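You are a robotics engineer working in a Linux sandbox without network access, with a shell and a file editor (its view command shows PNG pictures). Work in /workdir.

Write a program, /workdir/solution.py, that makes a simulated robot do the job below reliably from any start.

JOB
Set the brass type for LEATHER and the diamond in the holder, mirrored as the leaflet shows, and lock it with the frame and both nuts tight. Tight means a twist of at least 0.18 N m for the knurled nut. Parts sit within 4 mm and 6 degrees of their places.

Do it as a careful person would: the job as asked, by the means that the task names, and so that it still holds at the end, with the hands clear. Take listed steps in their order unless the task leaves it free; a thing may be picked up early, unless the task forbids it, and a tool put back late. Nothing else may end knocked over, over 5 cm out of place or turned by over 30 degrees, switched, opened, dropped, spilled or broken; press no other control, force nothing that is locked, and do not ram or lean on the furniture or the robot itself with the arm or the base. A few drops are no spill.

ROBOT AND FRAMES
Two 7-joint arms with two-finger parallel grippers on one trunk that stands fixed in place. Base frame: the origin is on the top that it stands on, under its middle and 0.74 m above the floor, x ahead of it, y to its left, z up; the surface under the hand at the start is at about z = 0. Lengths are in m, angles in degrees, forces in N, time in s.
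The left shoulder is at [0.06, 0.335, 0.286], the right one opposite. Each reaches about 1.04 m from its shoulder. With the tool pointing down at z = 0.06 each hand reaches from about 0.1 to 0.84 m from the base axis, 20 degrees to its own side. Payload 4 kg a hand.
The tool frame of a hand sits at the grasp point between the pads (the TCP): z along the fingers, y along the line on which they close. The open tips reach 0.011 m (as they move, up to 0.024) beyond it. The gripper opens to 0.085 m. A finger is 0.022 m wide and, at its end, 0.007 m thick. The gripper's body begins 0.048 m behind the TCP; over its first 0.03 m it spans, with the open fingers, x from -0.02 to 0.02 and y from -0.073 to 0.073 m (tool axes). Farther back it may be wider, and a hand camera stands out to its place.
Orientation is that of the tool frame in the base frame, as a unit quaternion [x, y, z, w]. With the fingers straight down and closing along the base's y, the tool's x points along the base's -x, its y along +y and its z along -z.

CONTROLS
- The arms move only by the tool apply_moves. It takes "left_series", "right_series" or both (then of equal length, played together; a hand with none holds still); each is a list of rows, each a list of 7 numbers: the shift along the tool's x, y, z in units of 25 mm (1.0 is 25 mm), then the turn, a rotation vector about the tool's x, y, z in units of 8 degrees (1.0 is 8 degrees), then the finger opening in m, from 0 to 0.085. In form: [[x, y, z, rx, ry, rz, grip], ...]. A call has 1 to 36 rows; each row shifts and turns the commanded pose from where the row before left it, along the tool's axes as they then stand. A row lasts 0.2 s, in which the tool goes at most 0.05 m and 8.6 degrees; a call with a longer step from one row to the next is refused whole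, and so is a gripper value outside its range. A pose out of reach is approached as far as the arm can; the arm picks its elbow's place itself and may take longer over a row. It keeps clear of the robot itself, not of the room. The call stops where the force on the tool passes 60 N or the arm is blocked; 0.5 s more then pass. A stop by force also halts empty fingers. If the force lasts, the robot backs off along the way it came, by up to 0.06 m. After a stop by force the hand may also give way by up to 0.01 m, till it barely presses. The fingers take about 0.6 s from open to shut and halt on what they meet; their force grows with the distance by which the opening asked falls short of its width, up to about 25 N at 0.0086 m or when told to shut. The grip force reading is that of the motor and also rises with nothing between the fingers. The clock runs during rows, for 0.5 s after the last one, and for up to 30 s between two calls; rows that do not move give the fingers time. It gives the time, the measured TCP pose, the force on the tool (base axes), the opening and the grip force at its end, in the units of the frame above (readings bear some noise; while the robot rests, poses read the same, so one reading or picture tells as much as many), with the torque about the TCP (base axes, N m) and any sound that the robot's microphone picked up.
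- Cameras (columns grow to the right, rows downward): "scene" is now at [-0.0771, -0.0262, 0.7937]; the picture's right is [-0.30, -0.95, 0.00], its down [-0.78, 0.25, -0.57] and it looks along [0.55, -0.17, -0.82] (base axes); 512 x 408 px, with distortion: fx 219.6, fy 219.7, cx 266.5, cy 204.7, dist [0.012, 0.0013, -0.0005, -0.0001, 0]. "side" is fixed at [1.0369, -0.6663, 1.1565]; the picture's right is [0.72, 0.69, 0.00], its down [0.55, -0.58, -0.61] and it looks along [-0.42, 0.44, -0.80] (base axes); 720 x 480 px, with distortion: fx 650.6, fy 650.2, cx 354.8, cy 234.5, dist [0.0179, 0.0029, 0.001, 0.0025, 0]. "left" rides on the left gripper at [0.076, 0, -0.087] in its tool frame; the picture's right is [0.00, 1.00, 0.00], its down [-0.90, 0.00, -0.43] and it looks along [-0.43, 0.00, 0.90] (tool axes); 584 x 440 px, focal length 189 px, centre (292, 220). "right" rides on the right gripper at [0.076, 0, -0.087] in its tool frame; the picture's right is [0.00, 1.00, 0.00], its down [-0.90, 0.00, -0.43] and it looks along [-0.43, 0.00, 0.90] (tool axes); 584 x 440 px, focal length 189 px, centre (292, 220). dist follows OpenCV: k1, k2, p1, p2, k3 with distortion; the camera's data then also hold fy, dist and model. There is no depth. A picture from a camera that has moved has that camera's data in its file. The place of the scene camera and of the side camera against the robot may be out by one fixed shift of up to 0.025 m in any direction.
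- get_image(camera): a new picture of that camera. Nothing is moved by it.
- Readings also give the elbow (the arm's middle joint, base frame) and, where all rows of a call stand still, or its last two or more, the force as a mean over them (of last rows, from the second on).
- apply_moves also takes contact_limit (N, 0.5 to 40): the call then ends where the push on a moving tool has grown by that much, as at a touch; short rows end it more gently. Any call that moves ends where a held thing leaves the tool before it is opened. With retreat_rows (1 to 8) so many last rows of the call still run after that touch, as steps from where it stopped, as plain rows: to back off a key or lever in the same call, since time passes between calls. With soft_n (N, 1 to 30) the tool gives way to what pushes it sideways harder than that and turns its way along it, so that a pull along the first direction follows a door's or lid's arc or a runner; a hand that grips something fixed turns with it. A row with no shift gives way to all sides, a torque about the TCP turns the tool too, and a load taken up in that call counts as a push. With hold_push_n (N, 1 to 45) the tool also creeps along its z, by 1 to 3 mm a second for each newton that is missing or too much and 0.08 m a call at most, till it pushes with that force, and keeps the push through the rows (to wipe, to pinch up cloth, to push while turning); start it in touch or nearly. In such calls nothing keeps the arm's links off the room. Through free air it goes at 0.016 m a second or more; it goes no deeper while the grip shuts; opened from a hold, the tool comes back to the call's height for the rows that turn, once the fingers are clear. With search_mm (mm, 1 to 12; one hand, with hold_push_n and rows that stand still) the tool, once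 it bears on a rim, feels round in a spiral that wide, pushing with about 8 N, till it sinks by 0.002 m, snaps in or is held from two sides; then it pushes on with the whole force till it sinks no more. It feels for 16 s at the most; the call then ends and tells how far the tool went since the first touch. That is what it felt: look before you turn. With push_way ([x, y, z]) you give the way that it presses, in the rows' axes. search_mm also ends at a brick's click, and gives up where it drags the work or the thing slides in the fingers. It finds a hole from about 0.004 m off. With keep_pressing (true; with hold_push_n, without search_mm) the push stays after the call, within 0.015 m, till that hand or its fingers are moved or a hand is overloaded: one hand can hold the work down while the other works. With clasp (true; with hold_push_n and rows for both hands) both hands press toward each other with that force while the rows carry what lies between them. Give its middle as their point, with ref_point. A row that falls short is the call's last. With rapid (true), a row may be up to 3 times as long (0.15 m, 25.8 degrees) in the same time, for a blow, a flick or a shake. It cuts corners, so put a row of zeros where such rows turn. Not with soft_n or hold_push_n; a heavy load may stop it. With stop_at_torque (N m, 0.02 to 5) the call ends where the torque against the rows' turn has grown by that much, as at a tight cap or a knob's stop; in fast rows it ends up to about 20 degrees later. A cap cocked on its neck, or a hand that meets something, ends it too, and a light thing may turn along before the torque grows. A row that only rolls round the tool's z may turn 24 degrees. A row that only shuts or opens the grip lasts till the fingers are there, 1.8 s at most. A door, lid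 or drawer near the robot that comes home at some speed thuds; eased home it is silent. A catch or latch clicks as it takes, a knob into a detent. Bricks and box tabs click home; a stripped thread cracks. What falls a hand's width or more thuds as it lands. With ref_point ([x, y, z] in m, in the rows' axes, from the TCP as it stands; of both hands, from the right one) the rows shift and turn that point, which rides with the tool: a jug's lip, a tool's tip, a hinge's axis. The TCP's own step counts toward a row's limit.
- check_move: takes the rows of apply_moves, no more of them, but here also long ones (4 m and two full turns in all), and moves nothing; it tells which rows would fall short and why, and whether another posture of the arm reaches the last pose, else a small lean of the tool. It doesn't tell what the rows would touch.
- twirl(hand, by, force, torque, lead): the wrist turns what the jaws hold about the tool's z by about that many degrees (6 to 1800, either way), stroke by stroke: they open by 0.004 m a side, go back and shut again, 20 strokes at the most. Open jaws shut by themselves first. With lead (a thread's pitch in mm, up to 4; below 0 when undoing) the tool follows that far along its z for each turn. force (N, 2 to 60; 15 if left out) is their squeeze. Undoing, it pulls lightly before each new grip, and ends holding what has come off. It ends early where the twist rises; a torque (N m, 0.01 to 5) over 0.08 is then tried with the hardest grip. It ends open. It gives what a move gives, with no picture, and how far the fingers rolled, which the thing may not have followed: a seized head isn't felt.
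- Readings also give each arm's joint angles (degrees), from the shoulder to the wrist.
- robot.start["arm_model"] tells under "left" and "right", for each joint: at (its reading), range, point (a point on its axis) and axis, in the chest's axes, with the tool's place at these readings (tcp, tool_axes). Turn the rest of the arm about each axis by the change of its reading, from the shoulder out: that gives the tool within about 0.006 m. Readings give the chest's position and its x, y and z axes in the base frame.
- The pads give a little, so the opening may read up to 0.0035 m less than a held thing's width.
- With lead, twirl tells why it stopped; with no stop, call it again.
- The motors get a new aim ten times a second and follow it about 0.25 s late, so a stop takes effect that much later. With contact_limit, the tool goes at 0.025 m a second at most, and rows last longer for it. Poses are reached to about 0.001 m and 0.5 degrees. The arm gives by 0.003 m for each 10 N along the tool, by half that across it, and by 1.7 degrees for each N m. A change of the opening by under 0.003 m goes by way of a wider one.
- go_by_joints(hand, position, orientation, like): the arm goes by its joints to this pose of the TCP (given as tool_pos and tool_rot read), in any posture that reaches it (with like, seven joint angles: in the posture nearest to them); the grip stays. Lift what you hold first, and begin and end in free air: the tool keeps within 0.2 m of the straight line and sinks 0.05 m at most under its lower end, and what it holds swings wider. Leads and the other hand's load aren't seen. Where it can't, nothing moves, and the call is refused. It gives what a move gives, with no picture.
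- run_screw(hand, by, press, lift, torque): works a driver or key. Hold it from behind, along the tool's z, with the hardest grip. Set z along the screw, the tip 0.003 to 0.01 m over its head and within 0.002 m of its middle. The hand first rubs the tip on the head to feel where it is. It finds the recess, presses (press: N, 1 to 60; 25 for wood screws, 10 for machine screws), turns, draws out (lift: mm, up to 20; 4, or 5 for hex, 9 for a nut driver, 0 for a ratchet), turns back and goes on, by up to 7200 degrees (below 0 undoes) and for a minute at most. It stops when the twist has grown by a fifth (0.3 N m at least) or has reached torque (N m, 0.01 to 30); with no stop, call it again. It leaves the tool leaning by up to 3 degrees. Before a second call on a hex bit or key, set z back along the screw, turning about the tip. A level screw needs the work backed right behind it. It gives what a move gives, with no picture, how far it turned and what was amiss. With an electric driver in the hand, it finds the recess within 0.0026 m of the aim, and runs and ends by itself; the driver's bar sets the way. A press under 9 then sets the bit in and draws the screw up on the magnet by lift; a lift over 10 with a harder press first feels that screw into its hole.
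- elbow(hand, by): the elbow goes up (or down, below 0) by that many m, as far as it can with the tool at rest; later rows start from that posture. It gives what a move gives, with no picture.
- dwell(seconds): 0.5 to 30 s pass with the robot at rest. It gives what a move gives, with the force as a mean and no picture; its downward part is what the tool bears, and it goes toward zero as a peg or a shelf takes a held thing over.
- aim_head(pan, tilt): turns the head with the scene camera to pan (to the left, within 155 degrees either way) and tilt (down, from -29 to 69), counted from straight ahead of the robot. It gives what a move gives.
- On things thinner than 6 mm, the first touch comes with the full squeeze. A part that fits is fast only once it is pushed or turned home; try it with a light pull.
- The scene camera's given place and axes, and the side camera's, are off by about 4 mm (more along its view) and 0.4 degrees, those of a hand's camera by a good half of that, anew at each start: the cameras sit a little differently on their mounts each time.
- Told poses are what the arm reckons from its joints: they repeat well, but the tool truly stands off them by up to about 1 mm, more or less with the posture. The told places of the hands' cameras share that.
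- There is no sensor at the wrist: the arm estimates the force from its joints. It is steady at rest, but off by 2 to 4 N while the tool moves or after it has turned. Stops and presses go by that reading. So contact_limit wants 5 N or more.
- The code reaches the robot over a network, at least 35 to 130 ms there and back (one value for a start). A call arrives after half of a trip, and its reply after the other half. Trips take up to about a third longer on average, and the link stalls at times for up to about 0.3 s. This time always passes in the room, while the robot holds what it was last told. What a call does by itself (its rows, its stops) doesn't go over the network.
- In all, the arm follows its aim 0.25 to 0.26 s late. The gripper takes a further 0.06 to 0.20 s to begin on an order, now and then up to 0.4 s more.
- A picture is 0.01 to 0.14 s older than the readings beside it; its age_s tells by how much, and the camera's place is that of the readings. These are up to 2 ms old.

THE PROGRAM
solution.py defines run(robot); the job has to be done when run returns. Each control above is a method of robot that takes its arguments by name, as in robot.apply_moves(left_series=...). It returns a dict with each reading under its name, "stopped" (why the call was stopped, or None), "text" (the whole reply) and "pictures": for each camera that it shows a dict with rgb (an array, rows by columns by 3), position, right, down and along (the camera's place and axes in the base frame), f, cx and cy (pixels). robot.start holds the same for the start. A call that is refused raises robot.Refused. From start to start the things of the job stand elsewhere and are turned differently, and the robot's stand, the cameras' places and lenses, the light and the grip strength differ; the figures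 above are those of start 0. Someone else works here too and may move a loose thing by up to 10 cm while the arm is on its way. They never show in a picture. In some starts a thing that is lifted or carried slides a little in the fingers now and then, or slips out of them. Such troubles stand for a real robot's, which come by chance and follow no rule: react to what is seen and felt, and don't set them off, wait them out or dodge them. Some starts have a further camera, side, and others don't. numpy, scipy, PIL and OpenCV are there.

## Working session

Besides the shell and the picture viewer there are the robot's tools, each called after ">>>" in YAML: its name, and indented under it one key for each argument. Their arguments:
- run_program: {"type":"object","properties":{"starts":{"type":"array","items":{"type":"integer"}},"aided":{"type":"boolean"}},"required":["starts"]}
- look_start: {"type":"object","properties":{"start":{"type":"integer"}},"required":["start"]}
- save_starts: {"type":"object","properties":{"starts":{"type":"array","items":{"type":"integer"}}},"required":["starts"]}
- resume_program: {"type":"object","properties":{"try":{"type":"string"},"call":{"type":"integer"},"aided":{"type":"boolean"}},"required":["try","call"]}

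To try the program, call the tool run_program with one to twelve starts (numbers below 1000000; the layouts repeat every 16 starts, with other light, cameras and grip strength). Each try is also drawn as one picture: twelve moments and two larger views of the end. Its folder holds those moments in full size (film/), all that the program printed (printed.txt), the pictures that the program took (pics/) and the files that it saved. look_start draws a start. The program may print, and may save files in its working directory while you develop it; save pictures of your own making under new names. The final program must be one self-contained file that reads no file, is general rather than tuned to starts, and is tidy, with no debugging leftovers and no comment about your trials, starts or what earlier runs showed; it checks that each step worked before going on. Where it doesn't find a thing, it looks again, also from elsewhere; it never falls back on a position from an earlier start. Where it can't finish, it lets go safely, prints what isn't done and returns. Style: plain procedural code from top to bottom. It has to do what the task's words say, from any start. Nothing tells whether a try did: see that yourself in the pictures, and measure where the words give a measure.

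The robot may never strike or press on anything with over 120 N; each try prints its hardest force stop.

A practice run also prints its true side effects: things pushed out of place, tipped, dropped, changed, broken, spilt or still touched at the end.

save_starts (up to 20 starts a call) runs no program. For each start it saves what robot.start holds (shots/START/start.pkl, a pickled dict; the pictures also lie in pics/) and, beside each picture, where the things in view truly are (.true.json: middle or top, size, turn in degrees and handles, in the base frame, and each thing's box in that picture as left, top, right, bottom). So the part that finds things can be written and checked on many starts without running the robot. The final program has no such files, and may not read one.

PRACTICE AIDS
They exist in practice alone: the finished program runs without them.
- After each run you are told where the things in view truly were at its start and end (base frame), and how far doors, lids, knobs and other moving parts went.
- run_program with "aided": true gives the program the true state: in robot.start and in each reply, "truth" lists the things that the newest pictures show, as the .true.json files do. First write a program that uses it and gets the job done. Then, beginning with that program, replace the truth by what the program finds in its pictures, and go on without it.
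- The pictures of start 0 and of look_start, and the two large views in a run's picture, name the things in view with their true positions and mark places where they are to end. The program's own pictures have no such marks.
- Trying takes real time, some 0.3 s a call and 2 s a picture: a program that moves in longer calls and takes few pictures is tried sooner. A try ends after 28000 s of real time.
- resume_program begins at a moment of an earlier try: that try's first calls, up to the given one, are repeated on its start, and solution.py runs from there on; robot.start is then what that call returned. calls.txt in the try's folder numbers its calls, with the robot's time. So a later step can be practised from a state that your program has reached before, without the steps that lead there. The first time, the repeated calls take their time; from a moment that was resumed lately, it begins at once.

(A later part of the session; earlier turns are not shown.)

```bash
cd /workdir; cat src/55_brass.py src/60_room.py src/65_looking.py
```

```text
# ---------------------------------------------------------------- fitting brass parts by their looks

COMPASS = turn(Z, np.arange(0, 360, 22.5))[:, :2, 0]
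SLIDING = np.eye(6)[[0, 1, 5]]
# A reading with less doubt than the first is sure, one with more than the second is worthless.
SURE, HOPELESS = 0.14, 0.28
# What else than an upright type a brass thing may be: the kinds, their ways to rest, how many guesses are followed up.
OTHER_STANCES = ((["nut"], NUT_RESTS[:2], 2), (["nut"], NUT_RESTS[2:], 3), ("DLTAN", TYPE_RESTS, 6))


def cut_out(view, point, radius=0.03):
    """The square of a view around a point, or None where the view shows too little of it."""
    centre = project(view, point)
    size = np.abs(project(view, point + radius * np.vstack([np.eye(3), -np.eye(3)])) - centre).max()
    low = np.maximum(centre - size, 0).astype(int)
    high = np.minimum(centre + size + 1, view["rgb"].shape[1::-1]).astype(int)
    if size > 120 or (high - low).min() < size * 1.3:
        return None
    window = np.s_[low[1]:high[1], low[0]:high[0]]
    patch = {name: view[name] for name in ("pose", "f", "bend")}
    patch.update({name: materials(view)[name][window] for name in ("brass", "wood", "table")})
    grey = cv2.GaussianBlur(view["rgb"][window][..., :2].mean(2), (0, 0), 0.5)
    return dict(patch, centre=view["centre"] - low, grey=grey * np.exp(-view["table"][2]),
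                free=view["free"][window].astype(np.float32))


def render(patch, kind, pose):
    """How much of each pixel a part covers, how much its dark face, and how much its letter."""
    rows, columns = patch["grey"].shape
    canvas = np.zeros((3 * rows, 3 * columns, 3), np.uint8)
    height = local(pose, patch["pose"][0])[2]
    shapes = [(points, paint) for points, paint, side in SHAPES[kind] if side == 0 or side * height > 0.012]
    pixels = project(patch, place(pose, np.vstack([points for points, _ in shapes])))
    pixels, done = np.round((3 * pixels + 1) * 16).astype(np.int32), 0
    for points, paint in shapes:
        cv2.fillConvexPoly(canvas, cv2.convexHull(pixels[done:done + len(points)]), paint, shift=4)
        done += len(points)
    drawn = cv2.resize(canvas, (columns, rows), interpolation=cv2.INTER_AREA).astype(np.float32) / 255
    return cv2.split(cv2.GaussianBlur(drawn, (5, 5), 0.85))


def misfit(patch, kind, pose, outline):
    """Pixel by pixel, how the patch differs from a part's outline (weighted) and face; and the part's area.

    Brass that is some way from the part is taken for a neighbour.
    """
    cover, face, letter = render(patch, kind, pose)
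    near = np.minimum(8 * cv2.GaussianBlur(cover, (0, 0), 3), 1)
    errors = outline * (patch["brass"] - cover) * near * (1 - face) ** 2
    inner = face ** 3 * patch["free"]
    if inner.sum() > 5:
        share = letter / np.maximum(face, 0.01)
        dark, light = ((patch["grey"] * inner * part).sum() / ((inner * part).sum() + 1e-3)
                       for part in ((1 - share) ** 4, share ** 4))
        dark = min(dark, 0.45)
        errors = errors + inner * (np.clip((patch["grey"] - dark) / max(light - dark, 0.25), -0.2, 1.2) - share)
    return (errors * patch["free"]).ravel(), ((cover if outline else face) * patch["free"]).sum()


def fit_looks(patches, kind, pose, axes, rounds=4, outline=1.0):
    """Improve a part's pose along and about some axes, rows of (shift, turn); gives it with the misfit left."""
    def moved(values):
        shift, spin = np.split(values @ axes, 2)
        return pose[0] + shift / 1000, Rotation.from_rotvec(3 * spin, degrees=True).as_matrix() @ pose[1]

    def errors(values):
        return np.concatenate([misfit(patch, kind, moved(values), outline)[0] for patch in patches])

    values, now = np.zeros(len(axes)), errors(np.zeros(len(axes)))
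    for _ in range(rounds):
        slope = np.array([errors(values + step) - errors(values - step) for step in 0.35 * np.eye(len(axes))]) / 0.7
        step = np.clip(-np.linalg.solve(slope @ slope.T + 0.02 * np.eye(len(axes)), slope @ now), -1.5, 1.5)
        trials = [(errors(values + size * step), size) for size in (0.6, 1.2, 2.4)]
        better, size = min(trials, key=lambda trial: trial[0] @ trial[0])
        if better @ better >= now @ now:
            break
        values, now = values + size * step, better
    return moved(values)


def badness(patches, kind, pose, outline=1.0):
    """The squared misfit of a part as a share of its area: near 0 where it explains the patches."""
    pairs = [misfit(patch, kind, pose, outline) for patch in patches]
    return np.mean([(errors @ errors + 3) / (area + 3) for errors, area in pairs])


def face_template(letter, yaw):
    """A type's letter, less its mean and of unit length, and the mask of its face, as they lie on a level grid."""
    camera = {"pose": (Z + 0.0115 * Z, turn(X, 180)), "f": 1 / FACE_STEP, "bend": 0, "centre": np.array([18, 18]),
              "grey": np.zeros((37, 37))}
    _, face, stroke = (layer[::-1].ravel() for layer in render(camera, letter, flat_pose(0, 0, 0, yaw)))
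    share, mask = stroke / np.maximum(face, 0.01), face > 0.6
    return unit((share - share[mask].mean()) * mask), mask.astype(np.float32)


FACE_STEP = 0.0008
FACES = list(itertools.product(TYPE_WIDTHS, range(0, 360, 10)))
FACE_LETTERS, FACE_MASKS = np.moveaxis([face_template(*face) for face in FACES], 0, -1)


def face_guesses(patches, point, floors, tilts):
    """Standing types (kind, pose, floor) whose faces are most like what shows near a point."""
    guesses = []
    for floor, tilt in itertools.product(floors, tilts):
        middle = np.append(point[:2], floor - (OUTLINES["E"] @ tilt[2]).min())
        cells = place((middle, tilt), level_grid((0, 0), 0.027, FACE_STEP) + 0.0115 * Z)
        table = sum(sample(patch["table"], project(patch, cells)) for patch in patches) / len(patches)
        table = cv2.erode(table, np.ones((7, 7)))
        top = sum(sample(np.log(patch["grey"] + 0.25), project(patch, cells)) for patch in patches).astype(np.float32)
        table, top = (sliding_window_view(layer, (37, 37)).reshape(-1, 37 * 37) for layer in (table, top - top.mean()))
        areas = FACE_MASKS.sum(0)
        spread = np.sqrt(np.maximum(top ** 2 @ FACE_MASKS - (top @ FACE_MASKS) ** 2 / areas, 1e-3))
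        scores = top @ FACE_LETTERS / spread - 2 * table @ FACE_MASKS / areas
        middles = cells[18:-18, 18:-18].reshape(-1, 3) - 0.0115 * tilt[:, 2]
        guesses += [(-score.max(), letter, (middles[score.argmax()], tilt @ turn(Z, yaw)), floor)
                    for (letter, yaw), score in zip(FACES, scores.T)]
    guesses.sort(key=lambda guess: guess[0])
    guesses = [guess[1:] for guess in guesses if guess[0] < guesses[0][0] + 0.3]
    return [guess for letter in TYPE_WIDTHS
            for guess in [each for each in guesses if each[0] == letter][:6 * len(tilts)]]


def blob_of(patch, point, halved):
    """The pixels of the brass thing nearest to a point, or of its nearer half; None if there is none."""
    brass = (patch["brass"] * patch["free"] > 0.45).astype(np.uint8)
    count, labels, stats, _ = cv2.connectedComponentsWithStats(cv2.dilate(brass, np.ones((3, 3), np.uint8)))
    blobs = [np.argwhere((labels == label) & (brass > 0))[:, ::-1] for label in range(1, count)
             if stats[label, cv2.CC_STAT_AREA] > brass.size / 40]
    if halved:
        lengthwise = [(blob - blob.mean(0)) @ np.linalg.eigh(np.cov(blob.T))[1][:, 1] for blob in blobs]
        blobs = [blob[side * along > 0] for blob, along in zip(blobs, lengthwise) for side in (1, -1)]
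    return min(blobs, key=lambda blob: np.linalg.norm(blob.mean(0) - project(patch, point)), default=None)


def centred(views, point, halved):
    """The middle of the brass thing near a point, and the patches and blobs that show it.

    A view in which the brass glares, and so shows much less of its colour than in the others, is left out.
    """
    for _ in range(3):
        found = [(patch, blob) for view in views
                 if (patch := cut_out(view, point)) and (blob := blob_of(patch, point, halved)) is not None]
        middles = [on_plane(patch, (blob.min(0) + blob.max(0)) / 2, point[2]) for patch, blob in found]
        point = np.mean(middles or [point], 0)
    found.sort(key=lambda pair: -len(pair[1]))
    return point, [pair for rank, pair in enumerate(found) if rank < 2 or len(pair[1]) > 0.4 * len(found[0][1])]


def resting_guesses(patch, blob, floors, kinds, rests):
    """Resting poses (kind, pose, floor) whose outlines are most like that of a blob."""
    extent = (blob @ COMPASS.T).max(0) + 0.4
    guesses = []
    for kind, floor, rest in itertools.product(kinds, floors, rests):
        axes = turn(Z, [0] if kind == "nut" and abs(rest[2, 2]) > 0.9 else np.arange(0, 360, 12)) @ rest
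        outlines = OUTLINES[kind] @ np.swapaxes(axes, 1, 2)
        middle = on_plane(patch, blob.mean(0), floor - outlines[0, :, 2].min())
        slope = COMPASS @ (project(patch, middle + 0.001 * np.array([X, Y])) - project(patch, middle)).T * 1000
        errors = extent - (project(patch, middle + outlines) @ COMPASS.T).max(1)
        shifts = errors @ np.linalg.pinv(slope).T
        left = np.std(errors - shifts @ slope.T, axis=1) + 0.5 * np.abs(errors.mean(1))
        guesses += [(left[i], kind, (middle + np.append(shifts[i], 0), axes[i]), floor) for i in np.argsort(left)[:8]]
    return [guess[1:] for guess in sorted(guesses, key=lambda guess: guess[0])[:70]]


def refined(patches, guesses, count, outline, propped=False):
    """So many of the best guesses that are unlike each other, fitted to the patches: (doubt, kind, pose, floor).

    A part that is propped on something may also sit higher or lower, and be rolled about its own z.
    """
    readings = []
    for kind, pose, floor in sorted(guesses, key=lambda guess: badness(patches, *guess[:2], outline)):
        alike = [other for other in readings if (kind, floor) == (other[1], other[3])]
        if len(readings) < count and all(angle_between(pose[1], other[2][1]) > 20 for other in alike):
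            axes = np.vstack([SLIDING, np.r_[Z, 0, 0, 0], np.r_[0, 0, 0, pose[1][:, 2]]]) if propped else SLIDING
            pose = fit_looks(patches, kind, pose, axes, len(axes), outline)
            ring = pose[0] * [1, 1, 0] + disc(0.024, floor)
            wood = np.mean([sample(patch["wood"], project(patch, ring[None]), 0.5) for patch in patches])
            unlikely = 0.1 * ramp(abs(wood - (floor == BOARD_TOP)), 0.4, 0.8) + 0.02 * (abs(pose[1][2, 2]) < 0.9)
            readings.append((badness(patches, kind, pose) + unlikely + 0.03 * propped, kind, pose, floor))
    return readings


def recognise(views, point, floors):
    """The likeliest readings (doubt, kind, pose, floor) of the brass thing near a point, the best first.

    It is tried as an upright type, as a nut or a lying type, as a propped type, and as one of two things that touch.
    """
    def unsure():
        return len(found) > 1 and all(reading[0] > SURE for reading in readings)

    def outlined(kinds, rests):
        return [guess for pair in found[:2] for guess in resting_guesses(*pair, floors, kinds, rests)]

    readings = []
    for halved in (False, True):
        middle, found = centred(views, point, halved)
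        patches = [patch for patch, _ in found]
        if unsure():
            readings += refined(patches, face_guesses(patches, middle, floors, [np.eye(3)]), 4, 0.0)
        if unsure():
            for kinds, rests, count in OTHER_STANCES:
                readings += refined(patches, outlined(kinds, rests), count, 1.0)
        if unsure():
            readings += refined(patches, face_guesses(patches, middle, floors, TYPE_TILTS), 4, 1.0, propped=True)
            readings += refined(patches, outlined("DLTAN", TYPE_PROPS), 6, 1.0, propped=True)
    return sorted(readings, key=lambda reading: reading[0])


# ---------------------------------------------------------------- the room

def room_obstacles(holder, leaflet):
    """The table with its far corners, the wall behind the leaflet, the leaflet on its stand and the holder."""
    shoulder = max(local(holder, point)[1] for point in SHOULDERS.values())
    wall = max(local(holder, place(leaflet, (0, 0.19, 0)))[1], shoulder + 0.085)
    return [block(holder, (-3, -3, -1), (3, 3, 0)), block(holder, (-3, wall, 0), (3, 3, 3)),
            block(holder, (-1, wall - 0.17, 0), (-0.5, wall, 0.13)),
            block(holder, (0.5, wall - 0.17, 0), (1, wall, 0.13)),
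            block((leaflet[0], leaflet[1] @ turn(X, -27)), (-0.215, -0.004, -0.01), (0.215, 0.03, 0.302)),
            block(leaflet, (-0.215, 0.13, 0), (0.215, 0.2, 0.265)),
            block(holder, (-0.158, -0.013, 0), (0.158, 0.013, 0.008)),
            block(holder, (-0.135, -0.04, 0), (0.135, 0.04, 0.01)),
            block(holder, (-0.125, -0.024, 0), (0.125, 0.024, 0.031))] + [
        rod(place(holder, (x, 0, 0.03)), place(holder, (x, 0, 0.047)), 0.003) for x in STUDS]


def find_holder_and_leaflet(views):
    """The poses of the holder, its y toward the leaflet, and of the leaflet's lower edge; None if they do not show."""
    score, x, y, yaw = match_pattern(views, HOLDER_PATTERN, (0.45, 0), 0.5, 0.006, range(0, 180, 6))
    if score < 0.6:
        return None
    _, x, y, yaw = match_pattern(views, HOLDER_PATTERN, (x, y), 0.02, 0.002, yaw + np.arange(-6, 7))
    yaws = [yaw + side + skew for side in (0, 180) for skew in range(-20, 21, 4)]
    score, *leaflet = match_pattern(views, LEAFLET_PATTERN, (x, y), 0.45, 0.006, yaws)
    if score < 0.6:
        return None
    leaflet = flat_pose(*leaflet[:2], 0, leaflet[2])
    return flat_pose(x, y, 0, yaw + 180 * (local(flat_pose(x, y, 0, yaw), leaflet[0])[1] < 0)), leaflet


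# ---------------------------------------------------------------- looking for things

# The heights at which a loose frame may lie, and those at which the holder and what is in it may bear a part.
FRAME_HEIGHTS = (0.0235, 0.0115, 0.0025, 0.0345, 0.0515)
HOLDER_FLOORS = (0.0, 0.010, 0.024, 0.031, 0.037, 0.043, 0.048)
WORK_AREA, HOLDER_AREA, BLOCK_AREA = np.array([(0.7, 0.4), (0.145, 0.05), (0.12, 0.018)])
# Ways to look at a place: the tool's lean and the slant of the line of sight.
LOOKING_LEANS = ((0, 0), (20, 10), (35, 22), (45, 30), (55, 38))


def look(job, hand):
    """A view from a hand's camera, with the fingers left out."""
    view = make_view(job.robot.get_image(camera=hand)["pictures"][hand], job.camera_error[hand])
    view["tool"] = compose(view["told"], inverse(CAMERA_MOUNT))
    fingers = [place(view["tool"], hull) for hull in hand_hulls(job.reading[hand + "_width"])]
    view["free"] = ~hull_mask(view, fingers, 2 if job.camera_error[hand].any() else 7)
    view["table"] = table_colour(view, job.table.get(hand, table_colour(view)))
    job.table.setdefault(hand, view["table"])
    return view


def camera_at(point, axes):
    """The pose of a tool with given axes whose camera is at a point."""
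    return point - axes @ CAMERA_MOUNT[0], axes


def calibrate(job, hand):
    """Learn from the holder how a hand's camera sits on its mount, and where that arm finds the holder."""
    views = []
    for height in (0.272, 0.31):
        for yaw, along in ((90, 0.06), (90, -0.06), (0, 0.05), (-90, 0)):
            tools = [(abs(skew) / 20, job.holder[1] @ tool_down(yaw + skew)) for skew in (0, -20, 20, -40, 40)]
            middle = place(job.holder, (along, 0, height))
            if go_to_best(job, hand, [(cost, [camera_at(middle + 0.015 * axes[:, 0], axes)]) for cost, axes in tools]):
                views.append(look(job, hand))
        if len(views) >= 3:
            holder, error, share = fit_camera(views, job.holder)
            if share > 0.6:
                job.holder_for[hand], job.camera_error[hand] = holder, error
                return True
    return False


def look_down(job, point, height, spread=0.0, across=None):
    """Views of a point from above, by whichever hand gets there: one, or three from places so far around.

    Across is the yaw of a long thing that had best run along the picture's width.
    """
    choices = []
    for yaw, (lean, slant) in itertools.product(range(0, 360, 30), LOOKING_LEANS):
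        sight = turn(Z, yaw) @ turn(Y, -slant) @ Z
        middle = camera_at(point + (height + 0.02 * bool(lean)) * sight / sight[2], tool_down(yaw, lean))
        around = turn(Z, yaw + (180 if lean else 0) + np.array([-110, 0, 110])) @ (spread * X)
        lengthwise = 0 if across is None else np.cos(np.radians(yaw - across)) ** 2
        for size in (1.0, 0.6) if spread else (0.0,):
            poses = [shifted(middle, size * shift) for shift in around]
            choices.append((lean / 20 + 4 * lengthwise - 6 * size, poses if spread else poses[:1]))
    for hand in job.hands:
        poses = go_to_best(job, hand, choices)
        if poses:
            if job.grip[hand] < WIDE_OPEN:
                set_grip(job, hand, WIDE_OPEN)
            return [look(job, hand)] + [look(job, hand) for pose in poses[1:] if glide(job, hand, pose)]
    return []


def on_holder(job, point, area=HOLDER_AREA):
    return (np.abs(local(job.holder, point)[:2]) < area).all()


def over_table(job, view):
    """The pixels of a view that look at the table."""
    pixels = np.dstack(np.meshgrid(*map(np.arange, view["free"].shape[::-1])))
    return (np.abs(local(job.holder, on_plane(view, pixels, 0))[..., :2]) < WORK_AREA).all(-1)


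def note_spots(job, view):
    """Add to the job's spots the places where a view shows brass that no known thing explains."""
    known = [place(part.pose, OUTLINES[part.kind]) for part in job.parts if not part.held and part.kind != "frame"]
    known.append(place(job.leaflet, corners((-0.22, 0.22), (-0.01, 0.01), (0.01, 0.31)) @ turn(X, -27).T))
    brass = (materials(view)["brass"] > 0.5) & view["free"] & ~hull_mask(view, known, 4)
    joined = cv2.morphologyEx(brass.astype(np.uint8), cv2.MORPH_CLOSE, np.ones((9, 9), np.uint8))
    _, _, stats, centres = cv2.connectedComponentsWithStats(joined)
    for area, centre in zip(stats[1:, cv2.CC_STAT_AREA], centres[1:]):
        point = on_plane(view, centre, 0.016)
        if on_holder(job, on_plane(view, centre, 0.036)):
            point = on_plane(view, centre, 0.036)
        size = area * (local(view["pose"], point)[2] / view["f"]) ** 2
        steep = unit(view["pose"][0] - point)[2] > 0.6
        fresh = all(np.linalg.norm(point - other) > 0.03 for other in job.spots + job.dismissed)
        on_table = (np.abs(local(job.holder, point)[:2]) < WORK_AREA).all()
        on_leaflet = abs(local(job.leaflet, point)[0]) < 0.22 and local(job.leaflet, point)[1] > 0
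        if 5e-5 < size < 3e-3 and steep and fresh and on_table and not on_leaflet:
            job.spots.append(point)


def find_boards(job):
    """The wooden boards that show in the overview, as obstacles."""
    cells, boards = level_grid(job.holder[0], 0.7, 0.003), []
    wood = top_view(job.overview, "wood", BOARD_TOP, cells)[0] > 0.5
    wood &= (np.abs(local(job.holder, cells)[..., :2]) > [0.16, 0.06]).any(-1)
    wood = cv2.morphologyEx(wood.astype(np.uint8), cv2.MORPH_OPEN, np.ones((5, 5), np.uint8))
    count, labels = cv2.connectedComponents(cv2.dilate(wood, np.ones((25, 25), np.uint8)))
    for label in range(1, count):
        (x, y), size, yaw = cv2.minAreaRect(cells[(labels == label) & (wood > 0), :2].astype(np.float32))
        if 0.1 < min(size) and max(size) < 0.3:
            half = np.array(size) / 2 + 0.003
            boards.append(block(flat_pose(x, y, 0, yaw), (*-half, 0), (*half, BOARD_TOP - 0.001)))
    return boards


def survey(job):
    """Look over the whole table from above, each time from other places, and note what may be a part."""
    draw = np.random.default_rng(job.surveys)
    scatter = 0.05 * min(job.surveys, 1)
    job.surveys, job.overview, job.dismissed = job.surveys + 1, [], []
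    for x, y in ((-0.42, 0.12), (-0.42, -0.14), (-0.14, -0.14), (0.14, -0.14), (0.4, -0.14), (0.4, 0.12), (0.14, 0.1),
                 (-0.14, 0.1)):
        point = place(job.holder, (x, y, 0)) + draw.uniform(-scatter, scatter, 3) * [1, 1, 0]
        job.overview += look_down(job, point, 0.3)
    job.boards = find_boards(job) or job.boards
    for view in job.overview:
        note_spots(job, view)


def new_part(job, kind, pose, doubt):
    """Add a part to those that are known; while it is in the fingers, held is the grasp that they have on it."""
    if kind in TYPE_WIDTHS and pose[1][2, 2] > 0.9:
        pose = aligned(kind, pose, job.holder[1])
    job.parts.append(SimpleNamespace(kind=kind, pose=pose, doubt=doubt, held=None, tight=False))


def forget(job, parts):
    job.parts = [part for part in job.parts if not any(part is other for other in parts)]


def brass_near(job, point, distance):
    return any(np.linalg.norm(part.pose[0] - point) < distance for part in job.parts if part.kind != "frame")


def hide_neighbours(job, view, point):
    """Leave the known brass parts out of a view, but for any that is right at a point."""
    known = [place(part.pose, OUTLINES[part.kind]) for part in job.parts
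             if part.kind != "frame" and np.linalg.norm(part.pose[0] - point) > 0.005]
    return dict(view, free=view["free"] & (~hull_mask(view, known, 1) | hull_mask(view, [point + disc(0.008, 0)], 0)))


def identify(job, point):
    """Look closely at a spot and add the brass part that is there, if any, to the job's parts."""
    floors = HOLDER_FLOORS if on_holder(job, point) else (0.0, BOARD_TOP)
    point = np.append(point[:2], np.mean(floors) + 0.011)
    views = [hide_neighbours(job, view, point) for view in look_down(job, point, 0.155, spread=0.08)]
    if on_holder(job, centred(views, point, False)[0], BLOCK_AREA):
        floors = HOLDER_FLOORS[2:]
    readings = recognise(views, point, floors)
    doubt, kind, pose, _ = readings[0] if readings else (1, None, None, None)
    if doubt > HOPELESS or brass_near(job, pose[0], 0.008):
        job.dismissed.append(point)
        return
    new_part(job, kind, pose, doubt)
    for view in views:
        note_spots(job, view)


def identify_all(job):
    """Identify all noted spots, the nearest first."""
    while job.spots:
        here = tool_pose(job, job.hands[0])[0]
        job.spots.sort(key=lambda point: -np.linalg.norm(point - here))
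        spot = job.spots.pop()
        if not brass_near(job, spot, 0.014):
            identify(job, spot)


def match_frame(views, centre, half, step, yaws):
    """The level pose near a centre at which the views look most like the frame, and its score."""
    score, x, y, yaw, height = max(
        (*match_pattern(views, [(material, height, patches) for material, patches in FRAME_PATTERN],
                        centre, half, step, yaws), height) for height in (0.008, 0.026, 0.045))
    return flat_pose(x, y, height - 0.0025, yaw), score


def fit_frame(views, guess):
    """The frame's pose, level on something known or else aslant, and the share of its outline that agrees.

    Being dark, the frame seems a little smaller, and so a little lower, than it is.
    """
    guess = match_frame(views, guess[0], 0.04, 0.002, yaw_of(guess[1]) + np.arange(-8, 9))[0]
    pose, share = max((fit_outline(views, changed(guess, [0], along), ANY_WAY) for along in (0, -15, 15)),
                      key=lambda fit: fit[1])
    pitch, roll = np.abs(np.degrees(np.arcsin(pose[1][2, :2])))
    heights = [height for height in FRAME_HEIGHTS if -0.002 < height - pose[0][2] < 0.004]
    if heights and pitch < 1.5 and roll < 10:
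        return flat_pose(*pose[0][:2], heights[0], yaw_of(pose[1])), share
    return shifted(fit_edges(views, pose, FRAME_EDGES, ANY_WAY, (2, 1.5, 1.5))[0], 0.001 * Z), share


def find_frame(job, views):
    """Add the locking frame to the job's parts if it shows on the table in the views and bears a closer look."""
    views = [dict(view, free=view["free"] & over_table(job, view)) for view in views]
    guess, score = match_frame(views, job.holder[0], 0.55, 0.006, range(0, 180, 5))
    close = look_down(job, guess[0], 0.21, spread=0.06, across=yaw_of(guess[1])) if score > 0.66 else []
    pose, share = fit_frame(close, guess) if close else (guess, 0)
    if share > 0.75:
        new_part(job, "frame", pose, 1 - share)
        if pose[0][2] == FRAME_HEIGHTS[0]:
            job.room += [block(pose, (x - 0.008, -0.04, -0.02), (x + 0.008, 0.04, -0.0025)) for x in (-0.065, 0.065)]
```

```bash
cd /workdir; cat src/80_handling.py src/90_main.py
```

```text
# ---------------------------------------------------------------- taking, carrying and setting a part

# Forces (N) that mean a touch and a part that is caught, and the twist (N m) of a tight nut.
TOUCH, CAUGHT, TIGHT = 9, 20, 0.18
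# A nut that is stiff before the first of these rolls is cocked; if free after the second, it has missed its thread.
LEAST_ROLL, MOST_ROLL = 1400, 3600
# How far above its seat a part is still clear of all, and how far above it the hand may be once it has gone in.
CLEAR_HEIGHTS = {**dict.fromkeys(TYPE_WIDTHS, 0.013), "frame": 0.024, "nut": 0.021}
SEATED_HEIGHTS = {**dict.fromkeys(TYPE_WIDTHS, 0.0045), "frame": 0.0055, "nut": 0.0105}


def look_again(job, part, point, far=True):
    """Forget where a part was and look for it at a point, or if it may be far from there, all around it."""
    forget(job, [part])
    job.dismissed = [spot for spot in job.dismissed if np.linalg.norm(spot[:2] - point[:2]) > 0.12]
    views = look_down(job, point * [1, 1, 0], 0.3, spread=0.08) if far or part.kind == "frame" else []
    for view in views:
        note_spots(job, view)
    if part.kind == "frame":
        find_frame(job, views)
    elif not far:
        identify(job, point)
    identify_all(job)


def sighted(job, view, kind, pose, in_seat=False):
    """A part's pose as it shows in one view; None if it is not about there. In the line only a type's face shows."""
    if kind == "frame":
        seen, share = fit_outline([view], pose, ON_THE_LEVEL)
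        if share < 0.7 or np.linalg.norm(seen[0] - pose[0]) > 0.01:
            return None
        return seen if on_holder(job, pose[0]) else fit_edges([view], seen, FRAME_EDGES, ON_THE_LEVEL, (2, 1.5))[0]
    patches, outline = [cut_out(hide_neighbours(job, view, pose[0]), pose[0])], float(not in_seat)
    if not patches[0]:
        return None
    seen = fit_looks(patches, kind, pose, SLIDING[:2] if kind == "nut" else SLIDING, 6, outline)
    if badness(patches, kind, seen, outline) > (0.11 if in_seat else 0.3) or np.linalg.norm(seen[0] - pose[0]) > 0.007:
        return None
    return seen if pose[1][2, 2] > 0.9 else pose


def take(job, way):
    """Go to a part, make sure of its place, grip it and lift it unless it is caught; True if it hangs in the hand.

    The flat side of a lying part may glare, so after a failure and a new look it is gripped even if it does not show.
    """
    part, hand, grasp = way.part, way.hand, way.grasp
    set_grip(job, hand, grasp.opening)
    if not go(job, hand, way.start):
        return False
    pose = sighted(job, look(job, hand), part.kind, part.pose)
    if not pose and job.failures and not is_upright(part):
        pose = part.pose
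    if pose:
        part.pose, tool = pose, tool_for(pose, grasp.hold)
        glide(job, hand, above(tool, 0.03))
        if press_toward(job, hand, tool, 0.005) < 0.003:
            width = set_grip(job, hand, 0)
            fits = (abs(width - grasp.width) < 0.003 if way.to_seat
                    else grasp.width - 0.009 < width < grasp.opening - 0.004)
            part.held = grasp if fits else None
        lifted = part.held and glide(job, hand, above(tool), 0.005, contact_limit=CAUGHT)
        if still_holds(job, hand, part) and lifted:
            job.load[hand] = np.c_[place(grasp.hold, part_line(part)), np.full(9, 0.024)]
            return True
        part.held = None
        set_grip(job, hand, grasp.opening)
        glide(job, hand, above(tool), 0.01)
    look_again(job, part, part.pose[0])
    return False


def still_holds(job, hand, part):
    """Feel whether a part is still between the fingers; if not, they open, as they may have shut on something else."""
    if part.held and set_grip(job, hand, 0) < max(part.held.width - 0.012, 0.006):
        print(f"The {NAMES[part.kind]} slipped out of the fingers.")
        set_grip(job, hand, part.held.width + 0.004)
        part.held, job.load[hand] = None, NO_LOAD
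    return bool(part.held)


def press_toward(job, hand, pose, step, beyond=0.0):
    """Move gently to a pose, or so far below it, until something bears the hand; gives how far from it the hand ends.

    The force reading is unsteady, so a touch counts only once the next try gets no further.
    """
    distance = np.inf
    for _ in range(4):
        free = glide(job, hand, shifted(pose, -beyond * Z), step, contact_limit=TOUCH)
        before, distance = distance, np.linalg.norm(tool_pose(job, hand)[0] - pose[0])
        if free or distance < 0.002 or distance > before - 0.001:
            break
    return distance


def let_go(job, hand, part, opening):
    set_grip(job, hand, opening)
    part.held, job.load[hand] = None, NO_LOAD
    glide(job, hand, shifted(job.aim[hand], HOVER * Z))


def put_down(job, hand, part, grasp, pose):
    """Put the held part down at a pose that it hangs over, and see how it has come to rest."""
    tool = tool_for(pose, grasp.hold)
    if press_toward(job, hand, shifted(tool, 0.02 * Z), 0.01) < 0.003:
        press_toward(job, hand, tool, 0.002, beyond=0.005)
    let_go(job, hand, part, grasp.opening)
    look_again(job, part, pose[0], far=False)


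def free_below(job, hand, part, grasp, pose):
    """Look whether the place that the held part hangs over is still free."""
    view = look(job, hand)
    view["free"] &= ~hull_mask(view, [place(compose(view["tool"], grasp.hold), OUTLINES[part.kind])], 10)
    note_spots(job, view)
    return room_to_rest(job, part, grasp, pose, obstacles_for(job, hand))


def put_aside(job, hand, part, grasp):
    """Bring the held part to a free place on the table and say so; else put it straight down, or look for it."""
    for _ in range(3):
        if still_holds(job, hand, part):
            obstacles = obstacles_for(job, hand)
            goals = resting_goals(job, part, grasp, obstacles)
            ends = approaches(job, hand, joints_of(job, hand), grasp, goals, obstacles)
            end = next((end for end in ends[:24] if handy(job, part, end[1])), ends and ends[0])
            if (end and travel(job, hand, end[2]) and still_holds(job, hand, part)
                    and free_below(job, hand, part, grasp, end[1])):
                put_down(job, hand, part, grasp, end[1])
                return True
    if still_holds(job, hand, part):
        hanging = compose(job.aim[hand], grasp.hold)
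        put_down(job, hand, part, grasp, shifted(hanging, -place(hanging, OUTLINES[part.kind])[:, 2].min() * Z))
    else:
        look_again(job, part, (part.pose[0] + 3 * tool_pose(job, hand)[0]) / 4)
    return False


def insert(job, hand, part, tool):
    """Lower the held part into its seat, feeling for the way in; True if it went in, else it is lifted again.

    A type comes down beside its place and slides up to its neighbour.
    """
    clear, sunk, along = CLEAR_HEIGHTS[part.kind], SEATED_HEIGHTS[part.kind], job.holder[1][:, 0]
    aside = -0.005 * along * (part.kind in TYPE_WIDTHS)

    def height():
        return tool_pose(job, hand)[0][2] - tool[0][2]

    def short():
        return along @ (tool[0] - tool_pose(job, hand)[0])

    glide(job, hand, shifted(tool, aside + (clear + 0.02) * Z))
    if press_toward(job, hand, shifted(tool, aside + clear * Z), 0.005) < 0.003 and still_holds(job, hand, part):
        press_toward(job, hand, shifted(tool, clear * Z), 0.003)
        press_toward(job, hand, tool, 0.002, beyond=0.004)
        for _ in range(3):
            if height() > sunk and still_holds(job, hand, part):
                reply = job.robot.apply_moves(**{hand + "_series": [[0] * 7] * 2}, hold_push_n=10, search_mm=4,
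                                              push_way=(-job.aim[hand][1][2]).tolist())
                take_reading(job, hand, reply, None)
                if aside.any() and height() < sunk:
                    press_toward(job, hand, shifted(job.aim[hand], short() * along), 0.002)
        if height() < sunk and (not aside.any() or abs(short()) < 0.003) and still_holds(job, hand, part):
            return True
    glide(job, hand, shifted(job.aim[hand], (HOVER - height()) * Z), 0.005)
    return False


def tighten(job, hand):
    """Run the nut in the hand down its stud; True once it has gone down and twice withstood the twist that is asked.

    Pads that shut on the knurl may turn the nut back a little and preload the wrist, so after each such stop they
    twist it much harder, for a whole turn over its ribs if they slip.
    """
    rolled = stops = 0
    for _ in range(8):
        take_reading(job, hand, job.robot.twirl(hand=hand, by=720, lead=1, torque=TIGHT), None)
        rolled += job.reading["fingers rolled"]
        stops = stops + 1 if "torque asked" in (job.reading["stopped"] or "") and rolled > LEAST_ROLL else 0
        if stops:
            take_reading(job, hand, job.robot.twirl(hand=hand, by=360, force=60, torque=2.5 * TIGHT), None)
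        if stops == 2 or rolled > MOST_ROLL:
            break
    return stops == 2


def leave_in_seat(job, hand, part, grasp, pose):
    """Let go of a part that has gone into its seat, a nut once it is tight; True if it stays there."""
    part.tight = part.kind == "nut" and tighten(job, hand)
    let_go(job, hand, part, grasp.width + 0.012)
    part.pose = pose
    if part.kind == "nut":
        seen = part.tight and pose
    else:
        seen = sighted(job, look(job, hand), part.kind, pose, in_seat=True)
    if not seen or not sits_in(part.kind, seen, pose):
        look_again(job, part, pose[0], far=False)
        return False
    part.pose = seen
    return True


def bring(job, way):
    """One go at taking a part to its seat, or to where it can be gripped better; True if it got there."""
    part, hand, grasp = way.part, way.hand, way.grasp
    if not take(job, way):
        return False
    if (way.to_seat and travel(job, hand, way.end) and still_holds(job, hand, part)
            and insert(job, hand, part, tool_for(way.goal, grasp.hold))):
        return leave_in_seat(job, hand, part, grasp, way.goal)
    return put_aside(job, hand, part, grasp) and not way.to_seat


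# ---------------------------------------------------------------- the job

def start_job(robot):
    job = SimpleNamespace(robot=robot, reading=robot.start, parts=[], spots=[], dismissed=[], overview=[], boards=[],
                          surveys=0, failures=0, table={}, holder_for={}, parking=None,
                          load=dict.fromkeys(HANDS, NO_LOAD), grip=dict.fromkeys(HANDS, WIDE_OPEN),
                          camera_error=dict.fromkeys(HANDS, np.zeros(6)))
    job.aim = {hand: tool_pose(job, hand) for hand in HANDS}
    return job


def find_room(job):
    """Find the holder and the leaflet, turning the head if the first pictures do not show them; True if found."""
    pictures = [(name, job.robot.start["pictures"][name]) for name in ("scene", "left", "right")]
    views = []
    for pan in (0, 35, -35, 70, -70, None):
        for name, picture in pictures:
            views.append(make_view(picture))
            if name in HANDS:
                fingers = [place(job.aim[name], hull) for hull in hand_hulls(WIDE_OPEN)]
                views[-1]["free"] = ~hull_mask(views[-1], fingers, 7)
            views[-1]["table"] = table_colour(views[-1], table_colour(views[-1]))
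        found = find_holder_and_leaflet(views)
        if found:
            job.holder, job.leaflet = found
            job.room = room_obstacles(*found)
            job.parking = {hand: parking_posture(hand, job.room) for hand in HANDS}
            job.hands = sorted(HANDS, key=lambda hand: local(job.holder, SHOULDERS[hand])[1])
            return True
        if pan is not None:
            job.reading = job.robot.aim_head(pan=pan, tilt=55)
            pictures = [("scene", job.robot.get_image(camera="scene")["pictures"]["scene"])]
    return False


def prepare(job):
    """Find the fixed things and make the hands' cameras ready; True if at least one hand can work."""
    if not find_room(job):
        return False
    for hand in job.hands[::-1]:
        if calibrate(job, hand):
            job.holder = job.holder_for[hand]
            job.room = room_obstacles(job.holder, job.leaflet)
    job.hands = [hand for hand in job.hands if hand in job.holder_for]
    return bool(job.hands)


def seated(job):
    """The parts that are in their seats, in the order of setting and up to the first gap."""
    done = []
    for kind, seat in SEATS:
        sitting = [part for part in job.parts if part.kind == kind
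                   and any(sits_in(kind, part.pose, compose(holder, seat)) for holder in job.holder_for.values())]
        if not sitting:
            break
        done.append(sitting[0])
    return done


def loose(job):
    done = seated(job)
    return [part for part in job.parts if not any(part is other for other in done)]


def search(job, afresh):
    """Look over the table for the parts that are not known yet, or afresh for all that are not set."""
    if afresh:
        forget(job, loose(job))
    survey(job)
    if all(part.kind != "frame" for part in job.parts):
        find_frame(job, job.overview)
    identify_all(job)


def check_line(job):
    """Look whether the types still stand in their seats, and identify whatever else lies on the holder."""
    done = seated(job)
    if 0 < len(done) <= len(LINE) and not any(part.kind == "frame" for part in strays(job)):
        views = look_down(job, job.holder[0], 0.21, spread=0.05)
        forget(job, [part for part in done
                     if views and not any(sighted(job, view, part.kind, part.pose, in_seat=True) for view in views)])
        job.dismissed = [spot for spot in job.dismissed if not on_holder(job, spot)]
        for view in views:
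            note_spots(job, view)
        identify_all(job)


def strays(job):
    """The parts that lie on the holder out of their seats or their turn, in the order in which they can be cleared."""
    found = [part for part in loose(job) if any(on_holder(job, point) for point in place(part.pose, part_line(part)))]
    return sorted(found, key=lambda part: (part.kind != "frame", local(job.holder, part.pose[0])[0]))


def candidates(job, kind):
    """The loose parts of a kind, the surest first; failing an upright type, the lying ones nearest to its width."""
    sure = [part for part in loose(job) if part.kind == kind and (is_upright(part) or kind not in TYPE_WIDTHS)]
    if sure or kind not in TYPE_WIDTHS:
        return sorted(sure, key=lambda part: part.doubt)
    lying = [part for part in loose(job) if part.kind in TYPE_WIDTHS and not is_upright(part)]
    return sorted(lying, key=lambda part: abs(TYPE_WIDTHS[part.kind] - TYPE_WIDTHS[kind]))


def misread(job):
    """The loose parts of those kinds of which searching again has still found too many, the most doubtful first."""
    stock, found = [kind for kind, _ in SEATS] + list(SPARES), [part.kind for part in job.parts]
    return sorted((part for part in loose(job) if job.surveys > 1 and is_upright(part)
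                   and found.count(part.kind) > stock.count(part.kind)), key=lambda part: -part.doubt)


def next_way(job, skip):
    """What to take next and how: a stray on the holder, the part for the next seat, or one that hems these in."""
    kind, seat = SEATS[len(seated(job))]
    astray = strays(job)
    wanted = astray or candidates(job, kind) or misread(job)
    tasks = [(part, seat if part.kind == kind and len(astray) < 2 else None) for part in wanted]
    tasks += [(other, None) for part in wanted for other in loose(job) if other is not part
              and np.linalg.norm(place(part.pose, part_line(part)) - other.pose[0], axis=1).min() < 0.05]
    return next((way for task in tasks if (way := plan(job, *task, skip))), None)


def work(job):
    """Fill the seats in their order, for as long as that makes headway."""
    most = goes = searches = 0
    while most < len(SEATS) and goes < 20 and searches < 4:
        way = next_way(job, job.failures // 2)
        if way:
            job.failures = 0 if bring(job, way) else job.failures + 1
            if job.failures or way.to_seat and len(seated(job)) == len(LINE):
                check_line(job)
        else:
            search(job, afresh=searches > 0)
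        goes, searches = goes + 1, searches + (not way)
        if len(seated(job)) > most:
            most, goes, searches, job.failures = len(seated(job)), 0, 0, 0


def withdraw(job):
    """Lower whatever is still held until something bears it, let go of it, and take the hands away."""
    for hand, part in itertools.product(job.hands, job.parts):
        if part.held and len(job.load[hand]):
            press_toward(job, hand, shifted(job.aim[hand], -job.aim[hand][0][2] * Z), 0.005)
            let_go(job, hand, part, job.reading[hand + "_width"] + BAR_PLAY)
    for hand in job.hands:
        park(job, hand)


def run(robot):
    job = start_job(robot)
    if not prepare(job):
        print("Nothing is done: the holder and the leaflet were not found.")
        return
    try:
        work(job)
    except robot.Refused as refusal:
        print("The robot refused a move:", refusal)
    withdraw(job)
    done = seated(job)
    missing = ["setting the " + NAMES[kind] for kind, _ in SEATS[len(done):]]
    missing += ["tightening a nut" for part in done if part.kind == "nut" and not part.tight]
    print("Not done: " + ", ".join(missing) if missing else "Done: the type is set and locked.")
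```

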